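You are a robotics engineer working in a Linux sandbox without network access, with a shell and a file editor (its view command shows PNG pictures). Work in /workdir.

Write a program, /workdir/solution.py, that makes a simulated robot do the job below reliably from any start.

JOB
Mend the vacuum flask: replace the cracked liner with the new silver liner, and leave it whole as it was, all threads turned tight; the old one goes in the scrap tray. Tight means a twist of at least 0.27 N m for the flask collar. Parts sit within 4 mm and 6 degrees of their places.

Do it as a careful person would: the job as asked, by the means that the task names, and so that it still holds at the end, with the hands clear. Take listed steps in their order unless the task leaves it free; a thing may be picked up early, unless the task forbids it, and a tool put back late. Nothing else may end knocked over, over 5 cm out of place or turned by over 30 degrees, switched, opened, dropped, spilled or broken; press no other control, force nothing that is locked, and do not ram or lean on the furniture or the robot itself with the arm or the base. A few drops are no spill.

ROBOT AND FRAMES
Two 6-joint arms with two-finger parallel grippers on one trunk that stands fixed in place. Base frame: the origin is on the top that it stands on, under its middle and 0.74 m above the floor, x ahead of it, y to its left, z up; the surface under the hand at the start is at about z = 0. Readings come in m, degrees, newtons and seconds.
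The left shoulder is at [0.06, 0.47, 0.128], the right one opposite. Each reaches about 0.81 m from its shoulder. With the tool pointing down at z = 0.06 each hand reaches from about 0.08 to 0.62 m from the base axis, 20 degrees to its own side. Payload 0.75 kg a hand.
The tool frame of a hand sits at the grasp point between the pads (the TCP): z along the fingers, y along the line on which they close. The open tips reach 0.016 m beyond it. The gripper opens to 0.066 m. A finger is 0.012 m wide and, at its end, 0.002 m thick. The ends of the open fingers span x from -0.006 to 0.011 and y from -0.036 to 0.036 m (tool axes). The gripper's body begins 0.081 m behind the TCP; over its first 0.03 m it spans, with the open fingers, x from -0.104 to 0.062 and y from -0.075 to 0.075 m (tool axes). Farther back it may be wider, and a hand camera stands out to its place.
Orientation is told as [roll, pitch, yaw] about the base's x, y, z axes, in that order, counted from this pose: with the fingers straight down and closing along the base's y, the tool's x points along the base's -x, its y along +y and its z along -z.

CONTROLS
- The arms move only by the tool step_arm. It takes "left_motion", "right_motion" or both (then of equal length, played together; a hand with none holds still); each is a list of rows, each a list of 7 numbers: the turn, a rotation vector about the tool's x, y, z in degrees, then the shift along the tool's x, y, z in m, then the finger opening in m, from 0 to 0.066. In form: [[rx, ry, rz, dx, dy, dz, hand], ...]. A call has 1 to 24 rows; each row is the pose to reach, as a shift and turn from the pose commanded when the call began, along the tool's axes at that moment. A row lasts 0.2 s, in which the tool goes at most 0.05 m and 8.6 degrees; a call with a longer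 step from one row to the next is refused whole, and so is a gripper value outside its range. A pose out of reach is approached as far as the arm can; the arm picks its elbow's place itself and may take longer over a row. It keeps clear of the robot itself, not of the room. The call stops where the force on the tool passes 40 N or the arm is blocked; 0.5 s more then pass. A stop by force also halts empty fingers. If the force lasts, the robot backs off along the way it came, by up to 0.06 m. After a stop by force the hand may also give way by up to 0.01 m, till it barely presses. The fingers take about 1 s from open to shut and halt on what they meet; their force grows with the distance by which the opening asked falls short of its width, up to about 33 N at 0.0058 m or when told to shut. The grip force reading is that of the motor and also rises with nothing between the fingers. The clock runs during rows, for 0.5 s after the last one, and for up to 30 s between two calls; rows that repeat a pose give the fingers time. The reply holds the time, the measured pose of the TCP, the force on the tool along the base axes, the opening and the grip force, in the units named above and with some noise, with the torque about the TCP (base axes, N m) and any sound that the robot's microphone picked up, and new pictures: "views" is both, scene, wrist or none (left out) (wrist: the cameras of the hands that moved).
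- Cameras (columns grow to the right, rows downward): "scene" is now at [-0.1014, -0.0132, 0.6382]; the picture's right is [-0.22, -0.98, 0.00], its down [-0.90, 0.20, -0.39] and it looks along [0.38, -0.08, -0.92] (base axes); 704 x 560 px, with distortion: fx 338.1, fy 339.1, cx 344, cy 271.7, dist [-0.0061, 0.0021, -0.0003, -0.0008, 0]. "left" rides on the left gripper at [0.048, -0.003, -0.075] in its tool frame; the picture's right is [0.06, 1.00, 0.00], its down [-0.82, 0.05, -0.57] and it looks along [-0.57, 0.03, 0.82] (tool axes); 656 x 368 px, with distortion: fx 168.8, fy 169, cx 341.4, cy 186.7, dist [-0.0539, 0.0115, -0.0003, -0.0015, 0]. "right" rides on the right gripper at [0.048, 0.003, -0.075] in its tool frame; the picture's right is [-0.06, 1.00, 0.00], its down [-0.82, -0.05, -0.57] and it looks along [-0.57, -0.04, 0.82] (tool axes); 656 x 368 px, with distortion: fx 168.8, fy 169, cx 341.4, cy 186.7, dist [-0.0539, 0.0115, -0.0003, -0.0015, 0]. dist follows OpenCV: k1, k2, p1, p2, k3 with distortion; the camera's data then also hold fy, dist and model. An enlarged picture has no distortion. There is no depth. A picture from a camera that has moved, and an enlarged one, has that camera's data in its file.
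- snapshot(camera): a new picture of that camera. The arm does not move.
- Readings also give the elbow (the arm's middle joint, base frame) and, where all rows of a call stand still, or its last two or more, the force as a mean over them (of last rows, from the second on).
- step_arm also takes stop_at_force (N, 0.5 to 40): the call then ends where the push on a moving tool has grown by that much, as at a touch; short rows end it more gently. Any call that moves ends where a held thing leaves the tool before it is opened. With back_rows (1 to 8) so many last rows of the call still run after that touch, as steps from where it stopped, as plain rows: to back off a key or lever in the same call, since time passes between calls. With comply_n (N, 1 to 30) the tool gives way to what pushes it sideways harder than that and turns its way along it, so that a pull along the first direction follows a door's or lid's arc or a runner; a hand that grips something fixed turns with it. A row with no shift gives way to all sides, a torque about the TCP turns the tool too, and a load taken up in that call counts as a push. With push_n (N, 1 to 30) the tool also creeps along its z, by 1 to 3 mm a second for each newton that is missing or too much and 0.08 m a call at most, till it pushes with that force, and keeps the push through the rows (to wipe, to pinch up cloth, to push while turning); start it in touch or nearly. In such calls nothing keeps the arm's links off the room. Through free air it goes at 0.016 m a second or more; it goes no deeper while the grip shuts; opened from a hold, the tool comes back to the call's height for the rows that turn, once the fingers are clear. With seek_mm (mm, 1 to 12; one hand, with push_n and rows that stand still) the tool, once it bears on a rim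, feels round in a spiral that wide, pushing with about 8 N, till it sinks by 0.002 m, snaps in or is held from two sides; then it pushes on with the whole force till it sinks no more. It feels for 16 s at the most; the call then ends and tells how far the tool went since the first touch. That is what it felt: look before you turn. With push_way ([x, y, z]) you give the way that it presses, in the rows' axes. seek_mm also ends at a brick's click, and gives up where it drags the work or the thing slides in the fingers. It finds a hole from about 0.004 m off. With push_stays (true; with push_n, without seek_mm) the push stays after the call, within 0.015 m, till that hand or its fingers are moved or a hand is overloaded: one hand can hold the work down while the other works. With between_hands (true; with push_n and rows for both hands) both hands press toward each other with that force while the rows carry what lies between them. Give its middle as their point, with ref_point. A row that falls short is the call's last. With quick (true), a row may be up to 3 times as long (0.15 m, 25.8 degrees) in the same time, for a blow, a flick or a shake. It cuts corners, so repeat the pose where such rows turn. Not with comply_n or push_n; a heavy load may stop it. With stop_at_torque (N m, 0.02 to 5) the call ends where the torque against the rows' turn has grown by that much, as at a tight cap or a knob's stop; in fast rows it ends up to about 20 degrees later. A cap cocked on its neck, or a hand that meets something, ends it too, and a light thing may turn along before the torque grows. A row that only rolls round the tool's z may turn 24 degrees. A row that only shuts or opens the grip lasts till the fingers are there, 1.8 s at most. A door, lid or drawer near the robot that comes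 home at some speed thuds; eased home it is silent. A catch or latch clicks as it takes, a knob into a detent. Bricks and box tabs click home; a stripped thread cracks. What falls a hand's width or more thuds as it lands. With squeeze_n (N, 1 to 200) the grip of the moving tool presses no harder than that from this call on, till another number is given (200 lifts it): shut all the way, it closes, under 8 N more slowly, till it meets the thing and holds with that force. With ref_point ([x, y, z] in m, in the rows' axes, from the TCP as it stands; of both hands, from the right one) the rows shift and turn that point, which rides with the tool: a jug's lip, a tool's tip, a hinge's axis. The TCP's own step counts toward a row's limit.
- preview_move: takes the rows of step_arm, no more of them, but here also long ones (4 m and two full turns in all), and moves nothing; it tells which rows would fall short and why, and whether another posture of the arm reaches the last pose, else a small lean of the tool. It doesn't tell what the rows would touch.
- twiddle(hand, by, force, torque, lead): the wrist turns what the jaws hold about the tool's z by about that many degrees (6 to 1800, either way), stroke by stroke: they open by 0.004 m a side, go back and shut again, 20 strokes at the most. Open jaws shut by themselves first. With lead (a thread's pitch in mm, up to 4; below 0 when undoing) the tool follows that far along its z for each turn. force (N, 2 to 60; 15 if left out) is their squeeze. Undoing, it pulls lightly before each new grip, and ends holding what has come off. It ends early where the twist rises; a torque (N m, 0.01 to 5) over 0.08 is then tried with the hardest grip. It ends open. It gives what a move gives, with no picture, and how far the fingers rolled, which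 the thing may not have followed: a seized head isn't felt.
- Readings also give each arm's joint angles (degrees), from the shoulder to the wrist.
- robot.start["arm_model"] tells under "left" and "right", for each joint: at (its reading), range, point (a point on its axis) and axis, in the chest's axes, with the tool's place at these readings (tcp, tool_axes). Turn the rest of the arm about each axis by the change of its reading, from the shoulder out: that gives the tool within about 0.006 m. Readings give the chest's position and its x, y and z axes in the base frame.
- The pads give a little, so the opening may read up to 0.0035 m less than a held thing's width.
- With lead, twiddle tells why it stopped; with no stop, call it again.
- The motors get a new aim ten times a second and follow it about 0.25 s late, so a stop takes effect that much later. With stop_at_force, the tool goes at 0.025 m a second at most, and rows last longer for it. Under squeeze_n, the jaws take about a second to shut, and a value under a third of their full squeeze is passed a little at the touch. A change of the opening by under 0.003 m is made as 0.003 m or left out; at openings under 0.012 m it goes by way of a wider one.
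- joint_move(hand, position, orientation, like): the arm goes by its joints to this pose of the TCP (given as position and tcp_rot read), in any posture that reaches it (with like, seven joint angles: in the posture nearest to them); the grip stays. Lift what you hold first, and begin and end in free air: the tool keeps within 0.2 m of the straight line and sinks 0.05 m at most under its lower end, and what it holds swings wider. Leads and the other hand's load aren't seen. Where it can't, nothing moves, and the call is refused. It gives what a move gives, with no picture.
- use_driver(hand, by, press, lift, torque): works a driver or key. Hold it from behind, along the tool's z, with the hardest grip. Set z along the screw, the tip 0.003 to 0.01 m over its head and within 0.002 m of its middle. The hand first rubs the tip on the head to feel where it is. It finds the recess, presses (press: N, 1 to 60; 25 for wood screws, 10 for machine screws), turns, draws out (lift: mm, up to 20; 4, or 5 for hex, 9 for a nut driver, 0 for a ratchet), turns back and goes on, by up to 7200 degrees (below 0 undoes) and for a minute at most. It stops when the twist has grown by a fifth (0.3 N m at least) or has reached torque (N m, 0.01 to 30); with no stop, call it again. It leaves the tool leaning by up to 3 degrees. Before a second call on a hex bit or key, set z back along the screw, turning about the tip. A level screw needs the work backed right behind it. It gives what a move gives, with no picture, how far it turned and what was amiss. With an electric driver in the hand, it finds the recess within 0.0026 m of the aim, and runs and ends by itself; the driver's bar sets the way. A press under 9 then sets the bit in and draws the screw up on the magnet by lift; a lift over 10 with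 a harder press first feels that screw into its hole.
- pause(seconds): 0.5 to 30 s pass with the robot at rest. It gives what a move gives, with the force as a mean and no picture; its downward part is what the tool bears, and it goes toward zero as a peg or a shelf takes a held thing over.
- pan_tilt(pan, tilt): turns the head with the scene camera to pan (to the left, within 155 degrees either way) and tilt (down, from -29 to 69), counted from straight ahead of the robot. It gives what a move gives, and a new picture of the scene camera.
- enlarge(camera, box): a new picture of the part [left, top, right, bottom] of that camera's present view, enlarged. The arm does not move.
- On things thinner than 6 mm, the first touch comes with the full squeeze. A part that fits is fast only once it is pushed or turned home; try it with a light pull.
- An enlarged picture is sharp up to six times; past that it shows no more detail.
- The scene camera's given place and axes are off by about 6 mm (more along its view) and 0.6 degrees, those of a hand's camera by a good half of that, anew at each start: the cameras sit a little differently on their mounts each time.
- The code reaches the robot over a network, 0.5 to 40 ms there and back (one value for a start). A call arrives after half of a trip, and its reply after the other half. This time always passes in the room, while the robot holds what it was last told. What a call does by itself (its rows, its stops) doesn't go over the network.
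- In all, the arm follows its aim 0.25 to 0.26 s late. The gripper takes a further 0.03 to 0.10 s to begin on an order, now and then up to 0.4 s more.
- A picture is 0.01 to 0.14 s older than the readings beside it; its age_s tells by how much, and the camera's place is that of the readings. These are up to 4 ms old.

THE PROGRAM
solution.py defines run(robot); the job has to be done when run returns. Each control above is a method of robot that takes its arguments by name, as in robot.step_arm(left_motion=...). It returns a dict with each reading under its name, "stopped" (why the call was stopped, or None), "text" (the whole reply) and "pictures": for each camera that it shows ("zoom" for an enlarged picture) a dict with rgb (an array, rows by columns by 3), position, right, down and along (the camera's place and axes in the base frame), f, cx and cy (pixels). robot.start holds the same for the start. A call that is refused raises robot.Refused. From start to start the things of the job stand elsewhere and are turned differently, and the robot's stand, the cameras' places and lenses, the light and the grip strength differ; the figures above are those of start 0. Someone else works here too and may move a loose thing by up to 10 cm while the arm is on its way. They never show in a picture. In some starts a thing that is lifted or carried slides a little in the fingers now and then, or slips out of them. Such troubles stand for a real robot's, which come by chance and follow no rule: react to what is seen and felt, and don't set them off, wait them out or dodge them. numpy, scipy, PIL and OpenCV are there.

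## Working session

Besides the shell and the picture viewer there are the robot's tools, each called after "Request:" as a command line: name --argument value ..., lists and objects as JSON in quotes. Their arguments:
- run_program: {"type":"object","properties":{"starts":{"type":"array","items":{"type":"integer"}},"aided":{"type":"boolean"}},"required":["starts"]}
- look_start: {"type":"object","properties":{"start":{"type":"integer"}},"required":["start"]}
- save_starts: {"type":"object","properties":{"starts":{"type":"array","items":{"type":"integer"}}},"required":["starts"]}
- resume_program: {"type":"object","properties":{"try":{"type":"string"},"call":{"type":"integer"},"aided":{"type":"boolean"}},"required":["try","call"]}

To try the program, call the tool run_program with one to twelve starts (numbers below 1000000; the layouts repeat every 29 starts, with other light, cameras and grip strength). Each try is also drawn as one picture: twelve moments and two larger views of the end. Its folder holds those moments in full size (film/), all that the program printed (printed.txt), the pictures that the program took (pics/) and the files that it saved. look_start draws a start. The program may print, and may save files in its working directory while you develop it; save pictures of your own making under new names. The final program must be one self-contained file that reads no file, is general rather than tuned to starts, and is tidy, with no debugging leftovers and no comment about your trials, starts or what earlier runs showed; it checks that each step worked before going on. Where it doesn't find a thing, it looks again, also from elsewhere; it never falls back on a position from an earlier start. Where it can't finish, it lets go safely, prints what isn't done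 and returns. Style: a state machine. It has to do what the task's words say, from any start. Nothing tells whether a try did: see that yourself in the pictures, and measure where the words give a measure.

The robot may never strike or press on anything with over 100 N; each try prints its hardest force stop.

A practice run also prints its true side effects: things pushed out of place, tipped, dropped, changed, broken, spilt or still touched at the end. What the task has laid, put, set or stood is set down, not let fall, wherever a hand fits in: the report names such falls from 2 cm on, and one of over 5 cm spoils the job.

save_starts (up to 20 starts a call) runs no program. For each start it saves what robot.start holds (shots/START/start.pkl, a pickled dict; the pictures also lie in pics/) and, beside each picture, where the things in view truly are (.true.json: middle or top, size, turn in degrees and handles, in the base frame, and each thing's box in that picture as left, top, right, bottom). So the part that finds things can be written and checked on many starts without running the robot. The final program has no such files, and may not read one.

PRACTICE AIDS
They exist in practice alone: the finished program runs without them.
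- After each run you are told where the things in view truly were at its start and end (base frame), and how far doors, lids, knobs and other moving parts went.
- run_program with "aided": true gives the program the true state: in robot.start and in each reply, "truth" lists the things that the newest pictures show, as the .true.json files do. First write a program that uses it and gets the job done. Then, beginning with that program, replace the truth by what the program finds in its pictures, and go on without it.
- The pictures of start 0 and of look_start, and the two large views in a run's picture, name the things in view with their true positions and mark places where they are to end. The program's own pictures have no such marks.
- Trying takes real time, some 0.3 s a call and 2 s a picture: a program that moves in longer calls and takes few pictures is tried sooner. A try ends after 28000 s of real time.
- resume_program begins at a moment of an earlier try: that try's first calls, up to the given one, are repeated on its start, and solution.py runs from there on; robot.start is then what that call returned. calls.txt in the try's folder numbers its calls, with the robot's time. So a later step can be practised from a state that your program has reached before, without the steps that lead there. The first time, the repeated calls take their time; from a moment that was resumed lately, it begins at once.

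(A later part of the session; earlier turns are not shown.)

```bash
cd /workdir && cat src/60_arm.py src/65_hand.py
```

```text
# --------------------------------------------------------------------------------------
# Driving the robot
# --------------------------------------------------------------------------------------

class Trouble(Exception):
    """A step did not go as it should."""


class Rig:
    """The robot with its newest readings."""

    def __init__(self, robot):
        self.robot = robot
        self.readings = robot.start

    def call(self, control, **arguments):
        try:
            reply = getattr(self.robot, control)(**arguments)
        except self.robot.Refused as refusal:
            raise Trouble(f"{control} was refused: {refusal}") from refusal
        if "left_position" in reply:
            self.readings = reply
        return reply

    def look(self, pan, tilt):
        return View(self.call("pan_tilt", pan=float(pan), tilt=float(tilt))["pictures"]["scene"])

    def zoom(self, camera, view, points):
        """An enlarged picture of the part of a camera's view that holds these points."""
        pixels = view.project(points)
        size = np.array([view.width, view.height], float)
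        low, high = np.clip(pixels.min(0), 0, size), np.clip(pixels.max(0), 0, size)
        half = size / 2 * np.clip(np.max((high - low) / size), 0.17, 1.0)
        middle = np.clip((low + high) / 2, half, size - half)
        box = [int(round(v)) for v in (*(middle - half), *(middle + half))]
        return View(self.call("enlarge", camera=camera, box=box)["pictures"]["zoom"])


def envelope(shape, pose, margin):
    """Points round a shape, margin away from it."""
    ring = heading(np.arange(0, 360, 45)) @ swing(UP, pose.axis).T * (shape.radius + margin)
    return np.concatenate([ring + pose.at(shape.bottom - margin / 2), ring + pose.at(shape.top + margin / 2)])


def tightness(gaps):
    """A cost that rises from 0 at a roomy gap to 1 at none."""
    return (np.maximum(ROOMY - gaps, 0) / ROOMY) ** 2


def ball_gaps(centres, radii, other_centres, other_radii):
    """The least gap between two sets of balls, for each of a row of such sets."""
    squares = (np.sum(centres ** 2, -1)[..., None] + np.sum(other_centres ** 2, -1)[:, None]
               - 2 * centres @ other_centres.transpose(0, 2, 1))
    return np.min(np.sqrt(np.maximum(squares, 0)) - radii[:, None] - other_radii, axis=(1, 2))


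def way_length(corners):
    return float(np.sum(np.linalg.norm(np.diff(corners, axis=0) * [1, 1, 1, 0.5, 0.5, 0.3], axis=1)))


def densely(corners, step):
    """Postures along a way, about step degrees apart."""
    legs = [np.linspace(a, b, 2 + int(way_length([a, b]) / step))[1:] for a, b in zip(corners, corners[1:])]
    return np.concatenate([[corners[0]], *legs])


def is_posture(posture):
    return not np.isnan(posture).any()


ROOMY, TOO_CLOSE = 0.035, 0.006


class Arm:
    """One arm: planned and straight moves, its grip and its camera.

    Postures are joint readings.  drive turns them into the poses that the robot reads and is told,
    link into the true ones.  Each joint hangs back from its aim by sag and sticks within play to
    either side of that; both are learnt on the move.
    """
    SAG = np.array([0.0, -1.25, -0.25, 0.0, 0.0, 0.0])
    PLAY = np.array([0.18, 0.95, 0.4, 0.15, 0.2, 0.15])
    STILL = np.array([0.03, 0.04, 0.04, 0.08, 0.08, 0.2])
    OFFSET_SPREAD = np.array([1.0, 1.0, 1.3, 2.0, 1.5, 3.0])
    ROW_SHIFT, ROW_TURN, MOST_ROWS = 0.040, 8.0, 24

    def __init__(self, rig, side, room):
        self.rig, self.side, self.room, self.other = rig, side, room, None
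        self.drive, self.link = Linkage(side), Linkage(side)
        self.aim = self.posture
        self.sag, self.play, self.ways = self.SAG.copy(), self.PLAY.copy(), np.zeros(6)
        self.opening = OPEN
        self.load = None
        self.camera = View(rig.robot.start["pictures"][side]).seen_from(*self.read_pose)
        self.camera_offset = np.zeros(3)

    # ---- readings

    def reading(self, name):
        return np.array(self.rig.readings[f"{self.side}_{name}"], float)

    @property
    def read_pose(self):
        rotation = Rotation.from_euler("xyz", self.reading("tcp_rot"), degrees=True)
        return self.reading("position"), rotation.as_matrix() @ FINGERS_DOWN

    @property
    def posture(self):
        coarse = self.drive.posture_of(self.reading("joint angles"))
        fine = self.drive.solve(*self.read_pose, coarse, slack=20)
        return fine if np.abs(fine - coarse).max() < 2 else coarse

    @property
    def position(self):
        return self.link.chain(self.posture)[2]

    @property
    def axes(self):
        return self.link.chain(self.posture)[3]

    @property
    def gap(self):
        return float(self.reading("finger_gap"))

    def in_tool(self, pose):
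        return Pose((pose.foot - self.position) @ self.axes, pose.axis @ self.axes)

    def from_tool(self, pose):
        return Pose(self.position + self.axes @ pose.foot, self.axes @ pose.axis)

    def calibrate(self, sightings, place):
        """Find the joints' offsets that make (posture, pose in tool axes) sightings agree on one upright
        thing that stands near place; gives the misfit that is left, in standard deviations."""
        postures = np.array([posture for posture, _ in sightings])
        seen = np.array([[pose.at(FLASK.touch), pose.axis] for _, pose in sightings])

        def misfits(offsets):
            _, _, position, axes = self.drive.chain(postures + offsets)
            points, ups = np.einsum("nij,nkj->kni", axes, seen)
            points = points + position - place - UP * FLASK.touch
            middle = points.mean(0) * [1, 1, 0]
            return np.concatenate([np.ravel((points - middle) / 0.0005), np.ravel(ups[:, :2] / 0.004),
                                   middle / 0.006, offsets / self.OFFSET_SPREAD])

        self.link.offsets = least_squares(misfits, self.link.offsets).x
        return float(np.sqrt(np.mean(misfits(self.link.offsets) ** 2)))

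    # ---- planning

    def clearance(self, postures, without=(), working=False):
        """For each posture, how far the arm stays from everything; working fingers may near the bench."""
        if len(postures) > 1000:
            return np.concatenate([self.clearance(half, without, working) for half in np.array_split(postures, 2)])
        centres, radii = self.link.balls(postures, OPEN, self.load)
        hand = len(LINK_RADII) + len(GRIPPER)
        gaps = centres[..., 2] - radii
        gaps[:, hand:] = ROOMY if working else 2 * gaps[:, hand:]
        gaps = np.minimum(gaps, self.room.distance(centres, without) - radii).min(-1)
        body = slice(len(LINK_RADII) + 2, None)
        gaps = np.minimum(gaps, ball_gaps(centres[:, body], radii[body], centres[:, :9], radii[:9]) + 0.02)
        if "other arm" in without:
            return gaps
        other = self.other
        return np.minimum(gaps, ball_gaps(centres, radii, *other.link.balls(other.posture, other.gap, other.load)))

    def postures_for(self, positions, axes, shifts):
        """For each tool pose, a row of postures: the one for it and those for these shifts from it."""
        first = self.link.solve(positions, axes)
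        return np.stack([first] + [self.link.solve(positions + shift, axes, first) for shift in shifts], -2)

    def strain(self, postures, without=()):
        """For each row of postures, how near it comes to obstacles and joint limits; inf where it cannot be."""
        able = np.all(np.abs(postures - postures[..., :1, :])[..., :5] < 50, (-1, -2))
        rows = postures[able]
        spare = np.minimum(np.minimum(rows - LOWEST, HIGHEST - rows).min(-1), np.abs(rows[..., 4])).min(-1)
        gaps = self.clearance(rows.reshape(-1, 6), without, working=True).reshape(rows.shape[:2]).min(-1)
        costs = np.full(able.shape, np.inf)
        costs[able] = np.where(gaps > TOO_CLOSE, 2 * tightness(gaps) + tightness(0.002 * spare), np.inf)
        return costs

    def route(self, goal):
        """The corners of a short and roomy way to a posture."""
        start = self.posture

        def tucked(posture, radius, height):
            _, wrist, position, axes = self.link.chain(posture)
            inward = max(norm((wrist - self.link.shoulder)[:2]) - radius, 0) * heading(posture[0])
            return self.link.solve(position - inward + UP * max(height - position[2], 0), axes, posture, slack=3)

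        ways = [[start, goal]]
        for height in (0.0, 0.1, 0.15, 0.2, 0.24, 0.27, 0.3, 0.34, 0.38, 0.42, 0.46):
            first, last = ([p for p in [tucked(end, 1.0, height)] if is_posture(p)] for end in (start, goal))
            for radius in (1.0, 0.38, 0.3, 0.22):
                middle = [tucked(end, radius, height) for end in (start, goal)]
                if is_posture(middle):
                    ways += [[start, *first, *middle, *last, goal], [start, *middle, goal]]
                    ways += [[start, *first, middle[0], *last, goal], [start, *first, middle[1], *last, goal]]
        best, lowest = None, np.inf
        for way in sorted(ways, key=way_length):
            if way_length(way) >= lowest:
                break
            gaps = self.clearance(densely(way, 2.0))
            cost = way_length(way) + 100 * np.sum(tightness(gaps))
            if cost < lowest and gaps.min() > min(TOO_CLOSE, gaps[0] - 0.003, gaps[-1] - 0.003):
                best, lowest = way, cost
        if best is None:
            raise Trouble(f"the {self.side} arm finds no free way")
        return best

    # ---- moving

    def send(self, aims, **options):
        """Play postures as rows, and keep track of what the arm was last told."""
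        _, _, origin, frame = self.drive.chain(self.aim)
        _, _, positions, axes = self.drive.chain(aims)
        rows = [[*rotvec_of(frame.T @ a), *(p - origin) @ frame, self.opening] for p, a in zip(positions, axes)]
        reply = self.rig.call("step_arm", **{f"{self.side}_motion": np.round(rows, 6).tolist()}, **options)
        self.aim = self.posture if reply["stopped"] else aims[-1]
        if reply["stopped"] and not (options and "torque" in reply["stopped"]):
            raise Trouble(f"the {self.side} arm was stopped: {reply['stopped']}")
        return reply

    def follow(self, corners, pace=1.0, free=True, **options):
        """Go along postures, taking up each joint's play; free tells that nothing should be touched.

        Tells whether it came to the end."""
        start, aim = self.posture, self.aim.copy()
        aim[3:] = start[3:] + np.clip(aim[3:] - start[3:], -1, 1)
        anchor, aims, ways = start, [self.aim], np.zeros(6)
        for posture in densely(corners, 1.0):
            way = np.sign(posture - anchor) * (np.abs(posture - anchor) > self.STILL)
            aim = np.where(way == 0, aim, posture + (self.sag + way * self.play) * self.burden(posture))
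            anchor, ways = np.where(way == 0, anchor, posture), np.where(way == 0, ways, way)
            aims.append(aim)
        rows = self.paced(np.array(aims), pace)
        for part in np.array_split(rows, int(np.ceil(len(rows) / self.MOST_ROWS))):
            if self.send(part, **options)["stopped"]:
                return False
        if free:
            lag = (self.aim - self.posture) / self.burden(self.posture)
            miss = np.clip(lag - self.sag - ways * self.play, -1, 1) * (ways != 0)
            turned_back = (ways * self.ways < 0) & (np.abs(corners[-1] - start).max() < 15)
            self.sag += miss * np.where(turned_back, 0.35, 0.7)
            self.play = np.clip(self.play + 0.35 * miss * ways * turned_back, 0.4 * self.PLAY, 1.8 * self.PLAY)
        self.ways = np.where(ways == 0, self.ways, ways)
        return True

    @staticmethod
    def burden(posture):
        """The shoulder's sag and play grow as the arm stretches out."""
        lever = UPPER_ARM * np.sin(np.radians(posture[1])) + FOREARM * np.sin(np.radians(posture[1] + posture[2]))
        return np.array([1, max(lever / 0.44, 0.4), 1, 1, 1, 1])

    def paced(self, aims, pace):
        """Rows along a run of aims that start gently and ease into their end."""
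        _, _, positions, axes = self.drive.chain(aims)
        turns = np.degrees(Rotation.from_matrix(axes[1:] @ axes[:-1].transpose(0, 2, 1)).magnitude())
        shifts = np.linalg.norm(np.diff(positions, axis=0), axis=1)
        effort = np.cumsum([0, *np.maximum(shifts / (self.ROW_SHIFT * pace), turns / self.ROW_TURN) + 1e-6])
        cruise = max(int(np.ceil(effort[-1] - 1.25)), 0)
        shares = np.cumsum([0.5] + [1.0] * cruise + [0.5, 0.2, 0.05])
        return np.stack([np.interp(shares / shares[-1] * effort[-1], effort, joint) for joint in aims.T], -1)

    def line(self, position, axes):
        """Postures along the straight line to a pose."""
        start, frame = self.position, self.axes
        rotation = rotvec_of(axes @ frame.T)
        postures = [self.posture]
        for share in np.linspace(0, 1, 2 + int(max(norm(position - start) / 0.006, norm(rotation) / 2)))[1:]:
            postures.append(self.link.solve(start + (position - start) * share, turn(rotation * share) @ frame,
                                            postures[-1], slack=4))
            if not np.abs(postures[-1] - postures[-2]).max() < 45:
                raise Trouble(f"the {self.side} arm cannot reach there")
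        return postures

    def slide(self, position, axes=None, within=0.002, pace=0.5):
        """Move straight through free air, and correct till the tool is within that of the place sideways."""
        axes = self.axes if axes is None else axes
        for _ in range(10):
            if (norm((position - self.position) * [1, 1, 0.5]) <= within
                    and norm(rotvec_of(axes @ self.axes.T)) <= 0.4 + 200 * within):
                return
            self.follow(self.line(position, axes), pace)
        if norm(position - self.position) > within + 0.003:
            raise Trouble(f"the {self.side} arm is held up")

    def approach(self, position, axes, shift=np.zeros(3), within=0.003):
        """Go by a planned way to a place that lies shift away from a pose."""
        goal = self.link.solve(position + shift, axes, np.nan_to_num(self.link.solve(position, axes, slack=4)), slack=4)
        if not is_posture(goal):
            raise Trouble(f"the {self.side} arm cannot reach there")
        self.follow(self.route(goal), 1.0 if self.load is None else 0.6)
        self.slide(position + shift, axes, within)

    def feel(self, position, axes=None, step=0.004, give=0.004):
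        """Move straight in short steps till the tool is there or stays give behind; tells how far it fell short."""
        axes, start = self.axes if axes is None else axes, self.position
        way = unit(position - start)
        for share in np.linspace(0, 1, 1 + int(np.ceil(norm(position - start) / step)))[1:]:
            target = start + (position - start) * share
            self.follow(self.line(target, axes), 0.25, free=False)
            if np.dot(target - self.position, way) > give:
                break
        return float(np.dot(position - self.position, way))

    def twist(self, angle, advance=0.0, **options):
        """Roll the tool about its own axis while it advances along it; tells whether it came to the end."""
        goal = self.line(self.position + self.axes[:, 2] * advance, self.axes)[-1]
        goal[5] = np.clip(goal[5] + angle, LOWEST[5], HIGHEST[5])
        return self.follow([self.posture, goal], free=False, **options)

    def lean_on(self, distance):
        """Put the aim that much farther along the tool's axis, wherever the tool is held up."""
        _, _, position, axes = self.drive.chain(self.aim)
        goal = self.drive.solve(position + self.axes[:, 2] * distance, axes, self.aim, slack=4)
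        if not is_posture(goal):
            raise Trouble(f"the {self.side} arm cannot reach there")
        return self.send(np.linspace(self.aim, goal, 3)[1:])

    def relax(self):
        """Take the aim back to where the arm is, so that it presses on nothing."""
        self.send(self.paced(np.array([self.aim, self.posture + self.sag * self.burden(self.posture)]), 0.25))

    def take_over(self):
        """Give the arm an aim that is known exactly."""
        self.aim = self.posture
        self.rig.call("joint_move", hand=self.side, position=self.reading("position").tolist(),
                      orientation=self.reading("tcp_rot").tolist(), like=self.reading("joint angles").tolist())

    def grip(self, opening):
        self.opening = float(opening)
        self.send(self.aim[None])
        return self.gap

    # ---- seeing

    def look(self, points):
        """An enlarged view of these points from where the hand's camera truly is."""
        view = self.rig.zoom(self.side, self.camera.carried_to(self.position, self.axes), points)
        view = view.seen_from(*self.read_pose).carried_to(self.position + self.axes @ self.camera_offset, self.axes)
        hide_fingers(view, self.position, self.axes, self.gap)
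        return view

    def find_own_camera(self):
        """Learn from the fingertips where the camera really sits; tells whether they showed clearly."""
        view = self.rig.zoom(self.side, self.camera, lattice((-0.02, 0.02), (-0.045, 0.045), [TIP]))
        offset, clearness = find_camera_offset(view.seen_from(*self.read_pose), self.gap)
        if clearness > 0.1:
            self.camera_offset = offset
        return clearness > 0.1


# --------------------------------------------------------------------------------------
# Handling the parts
# --------------------------------------------------------------------------------------

PAD = 0.008
YAWS = np.arange(0.0, 360.0, 15.0)
LEANS = np.arange(0.0, 91.0, 15.0)[:, None]
SEEN = 0.5


def hand_on(part, pose, yaw, lean):
    """Tool position and axes with the pads on a part; yaw and lean count as if it stood upright."""
    axes = swing(UP, pose.axis) @ tool_axes(yaw, lean)
    return pose.at(part.touch) - axes @ [part.aside, 0, PAD], axes


def stand_off(part, axis, axes, margin):
    """The shift back along the tool that takes the fingertips from a part to margin clear of it."""
    cosine = np.clip(-axes[..., 2] @ axis, 0, 1)
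    beyond = (part.shape.top - part.touch) * cosine + part.shape.radius * np.sqrt(1 - cosine ** 2)
    return -axes[..., 2] * (beyond + TIP - PAD + margin)[..., None]


def hand_on_handle(foot, handle, lean):
    return foot + heading(handle) * (HANDLE_REACH - 0.006) + UP * 0.085, tool_axes(handle + 180, lean)


def realigned(pose, height, axis):
    """A pose turned to another axis about its point at this height."""
    return Pose(pose.at(height) - axis * height, axis)


class Hand(Arm):
    """An arm that takes round parts and puts them in place; hold is the held part's pose in tool axes."""

    def __init__(self, rig, side, room):
        super().__init__(rig, side, room)
        self.part = self.hold = None

    def costs(self, positions, axes, shifts, without):
        postures = self.postures_for(positions, axes, shifts)
        detour = np.nan_to_num(np.abs(postures[..., 0, 3:] - self.posture[3:]).sum(-1))
        return self.strain(postures, without) + 0.0003 * detour

    def grasp_costs(self, part, pose, yaws, leans, rise, without):
        """How hard it is to take a part with each of these holds and raise it, or to put it there."""
        positions, axes = hand_on(part, pose, yaws, leans)
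        positions = np.where(np.abs(axes[..., 2, 1:2]) < 0.15, positions, np.nan)
        return self.costs(positions, axes, [stand_off(part, pose.axis, axes, 0.025), UP * rise], without) + leans / 150

    def rest(self):
        position = np.array([0.28, -0.42 * self.link.mirror, 0.34])
        if norm(position - self.position) > 0.03 or angle_between(self.axes[:, 2], -UP) > 10:
            self.approach(position, tool_axes(0.0), within=0.015)

    def withdraw(self, distance):
        self.slide(self.position - self.axes[:, 2] * distance, within=0.004, pace=0.3)

    def reach_for(self, part, pose, yaw, lean, locate):
        """Bring the open fingers round a part, aiming by what locate(hand, reach) sees; gives its pose."""
        position, axes = hand_on(part, pose, yaw, lean)
        self.approach(position, axes, stand_off(part, pose.axis, axes, 0.03))
        for reach in (0.025, 0.008, 0.008, 0.008):
            before, pose = pose, locate(self, reach)
            position, axes = hand_on(part, pose, yaw, lean)
            self.slide(position + stand_off(part, pose.axis, axes, 0.008), axes, within=0.001)
            if reach < 0.01 and norm(pose.at(part.touch) - before.at(part.touch)) < 0.003:
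                break
        else:
            raise Trouble(f"the {part.name} does not keep still")
        if self.feel(position, axes, step=0.007) > 0.005:
            raise Trouble(f"the fingers met something on their way round the {part.name}")
        return pose

    def close_on(self, part, pose):
        if abs(self.grip(part.close) - part.width) > 0.004:
            self.grip(OPEN)
            raise Trouble(f"the fingers did not close on the {part.name}")
        self.take(part, pose)

    def take(self, part, pose):
        self.part, self.hold = part, self.in_tool(pose)
        self.load = balls_of(part.shape, self.hold)

    def let_go(self):
        self.relax()
        self.grip(OPEN)
        self.part = self.hold = self.load = None

    def check_hold(self, lean=4.0):
        """Look how the part sits in the fingers."""
        part, guess = self.part, self.from_tool(self.hold)
        if abs(self.gap - part.width) > 0.004:
            raise Trouble(f"the {part.name} has left the fingers")
        fit = fit_shape(self.look(envelope(part.shape, guess, 0.012)), part.shape, guess, 0.005, lean, 0.006)
        if fit.support < SEEN:
            raise Trouble(f"the {part.name} does not show in the fingers")
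        self.hold = self.in_tool(fit.pose)

    def poses_to_put(self, target, turns):
        """Tool poses that bring the held part to target, turned about its axis by these angles."""
        axes = swing(UP, target.axis) @ about(2, turns) @ swing(self.axes @ self.hold.axis, UP) @ self.axes
        return target.foot - axes @ self.hold.foot, axes

    def put(self, target, depth, turns=YAWS, without=()):
        """Lower the held part by depth into its place, and tell how far it stays short of that."""
        positions, axes = self.poses_to_put(target, np.asarray(turns, float))
        above = target.axis * (depth + 0.02)
        costs = self.costs(positions, axes, [above, stand_off(self.part, target.axis, axes, 0.015)], without)
        if not np.isfinite(costs.min()):
            raise Trouble(f"the {self.side} arm cannot put the {self.part.name} there")
        self.approach(positions[least(costs)], axes[least(costs)], above)
        self.check_hold()
        position, axes = self.poses_to_put(target, 0.0)
        self.slide(position + target.axis * (depth + 0.005), axes, within=0.0007)
        if depth > 0.04 and self.feel(position + target.axis * (depth - 0.02), axes) < 0.004:
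            self.feel(position + target.axis * 0.01, axes, step=0.008, give=0.006)
        if np.dot(self.position - position, target.axis) < (0.02 if depth > 0.04 else np.inf):
            self.feel(position - target.axis * 0.002, axes)
        return float(np.dot(self.position - position, target.axis))

    def leave(self):
        """Let the part go and draw the fingers off it; gives the pose in which it was left."""
        part, pose = self.part, self.from_tool(self.hold)
        self.let_go()
        shift = stand_off(part, pose.axis, self.axes, 0.012)
        self.feel(self.position + shift, step=0.008, give=0.01)
        return pose
```

```bash
cd /workdir && cat src/80_job.py
```

```text
# --------------------------------------------------------------------------------------
# The job
# --------------------------------------------------------------------------------------

class State(Enum):
    SURVEY = "find everything on the bench"
    CALIBRATE = "learn the arms' errors"
    PLAN = "choose where to work"
    MOVE_LINER = "stand the new liner where it is handy"
    BRING_FLASK = "bring the flask to the work place"
    STEADY = "take the flask's handle"
    TAKE_OFF = "take the topmost part off"
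    SCRAP = "put the cracked liner in the scrap tray"
    PUT_ON = "put the next part in"
    RETURN_FLASK = "put the flask back"
    CHECK = "check the result"
    RECOVER = "free the hands"
    GIVE_UP = "stop safely"
    DONE = "done"


class Job:
    """The state machine.  Each state's method does one checked step and gives the next state."""
    MOST_TROUBLES = 12
    TIGHT_READING = 0.7

    def __init__(self, robot):
        self.rig, self.room = Rig(robot), Room()
        self.hands = left, right = [Hand(self.rig, side, self.room) for side in ("left", "right")]
        left.other, right.other = right, left
        self.worker = self.steadier = self.station = self.home = self.scene = None
        self.calibrated, self.steadying, self.scrapped, self.returned = [], False, False, False
        self.liner_moves = self.troubles = 0

    def run(self):
        state = State.SURVEY
        for hand in self.hands:
            hand.take_over()
        while state is not State.DONE:
            try:
                state = getattr(self, state.name.lower())()
            except Trouble as trouble:
                print(f"Could not {state.value}: {trouble}.")
                self.troubles += 1
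                state = State.RECOVER if self.troubles < self.MOST_TROUBLES else State.GIVE_UP

    def next_step(self):
        """The state that follows from what is known to be where."""
        room = self.room
        if len(self.calibrated) < 2:
            return State.CALIBRATE
        if self.station is None:
            return State.PLAN
        if OLD_LINER in room.inside and CUP in room.inside and not self.steadying:
            if self.liner_moves < 3 and self.liner_is_awkward():
                return State.MOVE_LINER
            if norm(room.flask.foot - self.station.foot) > 0.02 or abs(wrap(room.handle - self.station.handle)) > 12:
                return State.BRING_FLASK
        if not self.scrapped and len(room.inside) <= 1:
            return State.SCRAP
        if self.scrapped and CUP in room.inside:
            return State.CHECK if self.returned else State.RETURN_FLASK
        if not self.steadying:
            return State.STEADY
        return State.PUT_ON if self.scrapped else State.TAKE_OFF

    # ---- states

    def survey(self):
        room = self.room
        for hand in self.hands:
            if not (self.steadying and hand is self.steadier):
                hand.rest()
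        missing = ["flask", *(part for part in (NEW_LINER, OLD_LINER, *TOP_PARTS) if part not in room.inside)]
        for pan, tilt in ((0, 69), (30, 62), (-30, 62)):
            self.scene = scene = Survey(self.rig.look(pan, tilt), self.hands)
            room.bench = room.bench or scene.find_bench()
            if room.bench is None:
                continue
            room.walls = room.walls or scene.find_walls(room.bench)
            room.leaflet = scene.find_leaflet(room) or room.leaflet
            room.tray = scene.find_tray(room) or room.tray
            room.holder = scene.find_holder(room) or room.holder
            missing = [thing for thing in missing if not (self.find_flask() if thing == "flask" else self.find_part(thing))]
            if room.tray and not missing:
                break
        else:
            raise Trouble("not all is to be seen")
        if self.worker is None:
            self.steadier, self.worker = self.hands if room.tray.middle[1] > 0 else self.hands[::-1]
        return self.next_step()

    def calibrate(self):
        room = self.room
        hand = self.steadier if self.calibrated else self.worker
        hand.other.rest()
        if not hand.find_own_camera():
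            raise Trouble(f"the {hand.side} fingertips do not show clearly")
        place, sightings, handles = room.flask.foot, [], []
        for position, axes in plan_views(hand, room.flask, 4):
            hand.approach(position, axes, within=0.01)
            view, fit = self.fit_in_flask(hand, (CASING, COLLAR, CUP), 0.03, 5.0, 0.012, margin=0.055)
            sightings.append((hand.posture, hand.in_tool(fit.pose)))
            handles.append((view.seen_from(hand.position, hand.axes), *sightings[-1]))
            if hand.calibrate(sightings, place) > 1.8:
                raise Trouble("the looks at the flask do not agree")
            room.flask = realigned(hand.from_tool(sightings[-1][1]), FLASK.touch, UP)
        found = []
        for view, posture, pose in handles:
            position, axes = hand.link.chain(posture)[2:]
            pose = Pose(position + axes @ pose.foot, axes @ pose.axis)
            found.append(find_handle(view.carried_to(position, axes), pose, [(FLASK.shape, pose)]))
        handle, clearness = max(found, key=lambda entry: entry[1])
        if clearness > 0.15:
            room.handle = handle
        self.calibrated.append(hand)
        hand.rest()
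        return self.next_step()

    def plan(self):
        self.station = plan_station(self.room, self.worker, self.steadier)
        self.home = self.home or (self.room.flask.foot, self.room.handle)
        return self.next_step()

    def move_liner(self):
        self.liner_moves += 1
        spots, unfit = self.free_spots(NEW_LINER)
        hand, yaw, lean, spot = plan_carry(self.hands, NEW_LINER, self.room.loose[NEW_LINER], spots, unfit, None,
                                           [NEW_LINER, "other arm"])
        hand.other.rest()
        self.fetch(hand, NEW_LINER, yaw, lean)
        self.set_down(hand, spot)
        return self.next_step()

    def bring_flask(self):
        self.carry_flask(self.station.foot, self.station.handle)
        return self.next_step()

    def steady(self):
        room, hand = self.room, self.steadier
        self.worker.rest()
        costs = handle_costs(hand, room.flask.foot, np.array(room.handle), ["flask"])
        if not np.isfinite(costs.min()):
            raise Trouble("the handle is out of reach")
        lean = HANDLE_LEANS[np.argmin(costs)]
        position, axes = hand_on_handle(room.flask.foot, room.handle, lean)
        hand.approach(position, axes, -0.06 * axes[:, 2])
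        for reach in (0.02, 0.008):
            view = self.see_flask(hand, reach)
            handle, clearness = find_handle(view, room.flask, [(CASING.shape, room.flask)])
            if clearness < 0.15:
                raise Trouble("the handle does not show")
            room.handle = handle
            position, axes = hand_on_handle(room.flask.foot, handle, lean)
            hand.slide(position - 0.045 * axes[:, 2], axes, within=0.001)
        hand.slide(position, axes, within=0.001, pace=0.25)
        if not 0.007 < hand.grip(0.0) < 0.017:
            hand.grip(OPEN)
            raise Trouble("the fingers did not close on the handle")
        self.steadying = True
        return self.next_step()

    def take_off(self):
        hand, part = self.worker, self.room.inside[-1]
        spots, unfit = self.free_spots(part)
        self.draw_out(hand, part, LEANS[:1])
        self.set_down(hand, spots[np.argmin(unfit)])
        return self.next_step()

    def scrap(self):
        room, hand = self.room, self.steadier
        self.worker.rest()
        self.let_handle_go()
        self.draw_out(hand, OLD_LINER, LEANS[:5])
        spot = scrap_spot(room, self.station.scrap)
        if hand.put(spot, TRAY_RIM, without=["tray"]) > 0.008:
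            raise Trouble("the cracked liner does not come down on the tray's floor")
        room.loose[OLD_LINER] = realigned(hand.leave(), 0.0, UP)
        self.scrapped = True
        return self.next_step()

    def put_on(self):
        room, hand = self.room, self.worker
        part = [NEW_LINER, *TOP_PARTS][len(room.inside)]
        pose = room.flask.raised(part.seat)
        yaw, _ = self.best_hold(hand, part, pose, LEANS[:1], part.depth + 0.02, ["flask"])
        position, axes = hand_on(part, pose, yaw, 0.0)
        hand.approach(position, axes, UP * (room.flask_top() + 0.035 - position[2]))
        self.see_flask(hand, 0.02)
        seat = (self.see_liner(hand, 0.006) if part is SEAL else room.flask).raised(part.seat)
        self.fetch(hand, part, *self.best_hold(hand, part, room.loose[part], LEANS[:1], 0.05, [part]))
        rest = THREAD_LENGTH if part is COLLAR else 0.0
        turn_to_yaw = yaw - bearing(-hand.axes[:, 0])
        short = hand.put(seat.raised(rest), part.depth - rest, [turn_to_yaw], ["flask"])
        if short > 0.006:
            hand.feel(hand.position + seat.axis * (part.depth + 0.01 - short), step=0.008, give=0.01)
            raise Trouble(f"the {part.name} does not go in")
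        room.inside.append(part)
        if part is COLLAR:
            self.screw_on()
        hand.leave()
        if part is CUP:
            self.press_cup()
        return self.next_step()

    def return_flask(self):
        self.worker.rest()
        self.let_handle_go()
        self.carry_flask(*self.home)
        self.returned = True
        return self.next_step()

    def check(self):
        for hand in self.hands:
            hand.rest()
        print("The flask is mended.")
        return State.DONE

    def recover(self):
        return State.GIVE_UP

    def give_up(self):
        print("Not done.")
        return State.DONE

    # ---- finding things with the scene camera

    def closer_look(self, shape, guess, lean):
        """Fit a shape that rests on the bench in an enlarged picture; gives the view, and the fit moved onto the bench."""
        view = self.rig.zoom("scene", self.scene.view, envelope(shape, guess, 0.05))
        view.cast = self.scene.view.cast
        fit = fit_shape(view, shape, guess, 0.015, lean, 0.01)
        return view, fit

    def onto_bench(self, shape, pose, like):
        middle = self.scene.view.on_level(self.scene.view.project(pose.at(shape.top / 2)), like.at(shape.top / 2)[2])
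        axis = unit(pose.axis * [1, 1, 0]) if abs(like.axis[2]) < 0.5 else like.axis
        return Pose(middle - axis * shape.top / 2, axis)

    def find_flask(self):
        room = self.room
        shape = stacked(CASING, *(part for part in room.inside if part in TOP_PARTS))
        for guess in self.scene.scan(room, shape, STANDING, ["flask"], 3):
            view, fit = self.closer_look(shape, guess, 1.0)
            if fit.support > SEEN:
                room.flask = self.onto_bench(shape, fit.pose, guess)
                handle, clearness = find_handle(view, fit.pose, [(shape, fit.pose)])
                room.handle = handle if clearness > 0.15 else bearing(room.flask.foot - view.origin)
                return True
        return False

    def find_part(self, part):
        room, shape = self.room, part.shape
        for attitudes, lean, enough in ((STANDING, 1.0, 0.7), (lying(shape), 6.0, 0.6)):
            for guess in self.scene.scan(room, shape, attitudes, [part, "tray"], 4):
                _, fit = self.closer_look(shape, guess, lean)
                if fit.support > enough:
                    room.loose[part] = self.onto_bench(shape, fit.pose, guess)
                    return True
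        return False

    # ---- seeing things with a hand's camera

    def fit_in_flask(self, hand, parts, reach, lean, rise, margin=0.0):
        """Fit some of the flask's parts together; the pose is told as that of the flask's foot."""
        room, shape = self.room, stacked(*parts)
        others = [part for part in (CASING, *room.inside) if part not in parts]
        view = hand.look(envelope(shape, room.flask, max(reach + 0.006, margin)))
        fit = fit_shape(view, shape, room.flask, reach, lean, rise,
                        blockers=[(stacked(*others), room.flask)] if others and COLLAR not in parts else ())
        if fit.support < SEEN:
            raise Trouble(f"the {parts[-1].name} is not where it should be")
        return view, fit

    def see_flask(self, hand, reach):
        inside = self.room.inside
        parts = (CASING, COLLAR, inside[-1]) if CORK in inside else (CASING, COLLAR) if COLLAR in inside else (CASING,)
        view, fit = self.fit_in_flask(hand, parts, reach, 1.0, 0.003)
        self.room.flask = fit.pose
        return view

    def see_liner(self, hand, reach):
        _, fit = self.fit_in_flask(hand, tuple(self.room.inside), reach, 1.0, 0.003)
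        return realigned(fit.pose, SEAL.seat + 0.02, self.room.flask.axis)

    def locate(self, part, hand, reach):
        """Look where a part is, loose or topmost in the flask."""
        room = self.room
        if part in room.loose:
            guess = room.loose[part]
            fit = fit_shape(hand.look(envelope(part.shape, guess, reach + 0.006)), part.shape, guess, reach,
                            1.5 if guess.tilt < 10 else 5.0, 0.003 + reach / 3)
            if fit.support < SEEN:
                raise Trouble(f"the {part.name} is not where it should be")
            room.loose[part] = realigned(fit.pose, part.touch, UP) if guess.tilt < 10 else fit.pose
            return room.loose[part]
        if part is COLLAR:
            _, fit = self.fit_in_flask(hand, (COLLAR,), min(reach, 0.012), 2.0, 0.007)
            return realigned(fit.pose.raised(part.seat), part.touch, room.flask.axis)
        if part in (FLASK, CUP, CORK) or reach > 0.01:
            self.see_flask(hand, reach)
        return (room.flask if part in (FLASK, CUP, CORK) else self.see_liner(hand, 0.006)).raised(part.seat)

    # ---- moving things

    def free_spots(self, part):
        """Spots where the worker can stand a part out of the way, and how unfit each is."""
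        room, station = self.room, self.station
        spots, unfit = bench_spots(room, part.shape.radius, [part])
        reach = np.linalg.norm((spots - self.worker.link.shoulder)[:, :2], axis=1)
        unfit += (in_the_way(spots, room.flask.foot, station.foot, station.handle) + np.linalg.norm(spots - station.foot, axis=1)
                  + 10 * np.abs(reach - np.clip(reach, 0.24, 0.42)) + ~self.scene.is_bare(spots, part.shape.radius + 0.01))
        spots, unfit = spots[np.argsort(unfit)[:40]], np.sort(unfit)[:40]
        unfit += np.sort(self.worker.grasp_costs(part, Pose(spots[:, None], UP), YAWS[::2], 0.0, 0.06, [part]))[:, 3]
        if not np.isfinite(unfit.min()):
            raise Trouble(f"there is no room for the {part.name}")
        return spots, unfit

    def liner_is_awkward(self):
        room, pose = self.room, self.room.loose[NEW_LINER]
        return (pose.tilt > 10 or in_the_way(pose.foot, room.flask.foot, self.station.foot, self.station.handle) > 0.3
                or self.worker.grasp_costs(NEW_LINER, pose, YAWS, 0.0, 0.06, [NEW_LINER, "other arm"]).min() > 0.8)

    @staticmethod
    def best_hold(hand, part, pose, leans, rise, without):
        yaws = bearing(pose.axis) + YAWS
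        costs = hand.grasp_costs(part, pose, yaws, leans, rise, without)
        if not np.isfinite(costs.min()):
            raise Trouble(f"the {hand.side} arm cannot get at the {part.name}")
        lean, yaw = least(costs)
        return yaws[yaw], leans[lean, 0]

    def fetch(self, hand, part, yaw, lean):
        """Pick a loose part up from the bench."""
        room = self.room
        hand.close_on(part, hand.reach_for(part, room.loose[part], yaw, lean, partial(self.locate, part)))
        del room.loose[part]
        hand.slide(hand.position + UP * 0.015, within=0.003, pace=0.25)
        hand.check_hold()

    def set_down(self, hand, spot):
        part = hand.part
        if hand.put(Pose(spot, UP), 0.0) > 0.006:
            raise Trouble(f"the {part.name} does not come down on the bench")
        self.room.loose[part] = realigned(hand.leave(), 0.0, UP)

    def draw_out(self, hand, part, leans):
        """Take the topmost part off the flask."""
        room = self.room
        pose = room.flask.raised(part.seat)
        yaw, lean = self.best_hold(hand, part, Pose(pose.foot, UP), leans, part.depth + 0.025, ["flask"])
        pose = hand.reach_for(part, pose, yaw, lean, partial(self.locate, part))
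        if part is COLLAR:
            self.unscrew()
        else:
            hand.close_on(part, pose)
        clear = hand.position + room.flask.axis * (part.depth + 0.012)
        room.inside.remove(part)
        hand.feel(clear, step=0.008, give=0.03)
        hand.check_hold()

    def carry_flask(self, foot, handle):
        room = self.room
        hand, yaw, lean, _ = plan_carry(self.hands, FLASK, Pose(room.flask.foot, UP), foot[None], np.zeros(1),
                                        handle - room.handle, ["flask", "other arm"])
        hand.other.rest()
        pose = hand.reach_for(FLASK, room.flask, yaw, lean, partial(self.locate, FLASK))
        hand.close_on(FLASK, pose)
        grip = [pose.foot + heading(room.handle) * reach + UP * height for reach, height in HANDLE_BALLS]
        hand.load = np.concatenate([hand.load, np.c_[(grip - hand.position) @ hand.axes, [0.016] * len(grip)]])
        room.flask = None
        hand.slide(hand.position + UP * 0.02, within=0.003, pace=0.25)
        hand.check_hold()
        if hand.put(Pose(foot, UP), 0.0, [handle - room.handle]) > 0.006:
            raise Trouble("the flask does not come down on the bench")
        room.flask, room.handle = realigned(hand.leave(), 0.0, UP), handle

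    def let_handle_go(self):
        if self.steadying:
            self.steadier.let_go()
            self.steadying = False
            self.steadier.withdraw(0.06)

    # ---- the collar and the cup

    def grip_collar(self, spin):
        """Roll the open fingers round the collar to this wrist reading and grip it; gives its height over its seat."""
        hand = self.worker
        hand.let_go()
        hand.twist(spin - hand.posture[5])
        pose = self.locate(COLLAR, hand, 0.008)
        position, axes = hand_on(COLLAR, pose, bearing(-hand.axes[:, 0]), 0.0)
        hand.slide(position, axes, within=0.0008)
        hand.close_on(COLLAR, pose)
        return np.dot(pose.foot - self.room.flask.foot, pose.axis) - COLLAR.seat

    def unscrew(self):
        stroke = 320.0
        rise = THREAD_PITCH * stroke / 360
        for _ in range(6):
            height = self.grip_collar(stroke / 2)
            self.worker.twist(-stroke, -rise)
            if height + rise > THREAD_LENGTH + 0.0012:
                return
        raise Trouble("the collar does not come undone")

    def screw_on(self):
        hand, end = self.worker, 160.0
        for _ in range(7):
            stroke = end - hand.posture[5]
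            seated = not hand.twist(stroke, THREAD_PITCH * stroke / 360, stop_at_torque=0.3)
            height = self.grip_collar(-60.0 if seated else -end)
            if seated and height < 0.0015:
                break
        else:
            raise Trouble("the collar does not run down its thread")
        for _ in range(20):
            hand.send(hand.aim[None] + [0, 0, 0, 0, 0, 3.0])
            if hand.reading("moment") @ -hand.axes[:, 2] >= self.TIGHT_READING:
                return
        raise Trouble("the collar does not come tight")

    def press_cup(self):
        hand = self.worker
        hand.grip(0.02)
        top = self.room.flask.at(FLASK.shape.top) - hand.axes @ [0.003, 0, TIP]
        hand.slide(top + UP * 0.006, within=0.002)
        idle = hand.reading("ft_force")[2]
        for _ in range(16):
            reply = hand.lean_on(0.003)
            if "snap" in reply["text"] or hand.reading("ft_force")[2] - idle > 28:
                break
        hand.relax()
        hand.feel(top + UP * 0.02, step=0.02, give=0.02)
        hand.grip(OPEN)


def run(robot):
    Job(robot).run()
```

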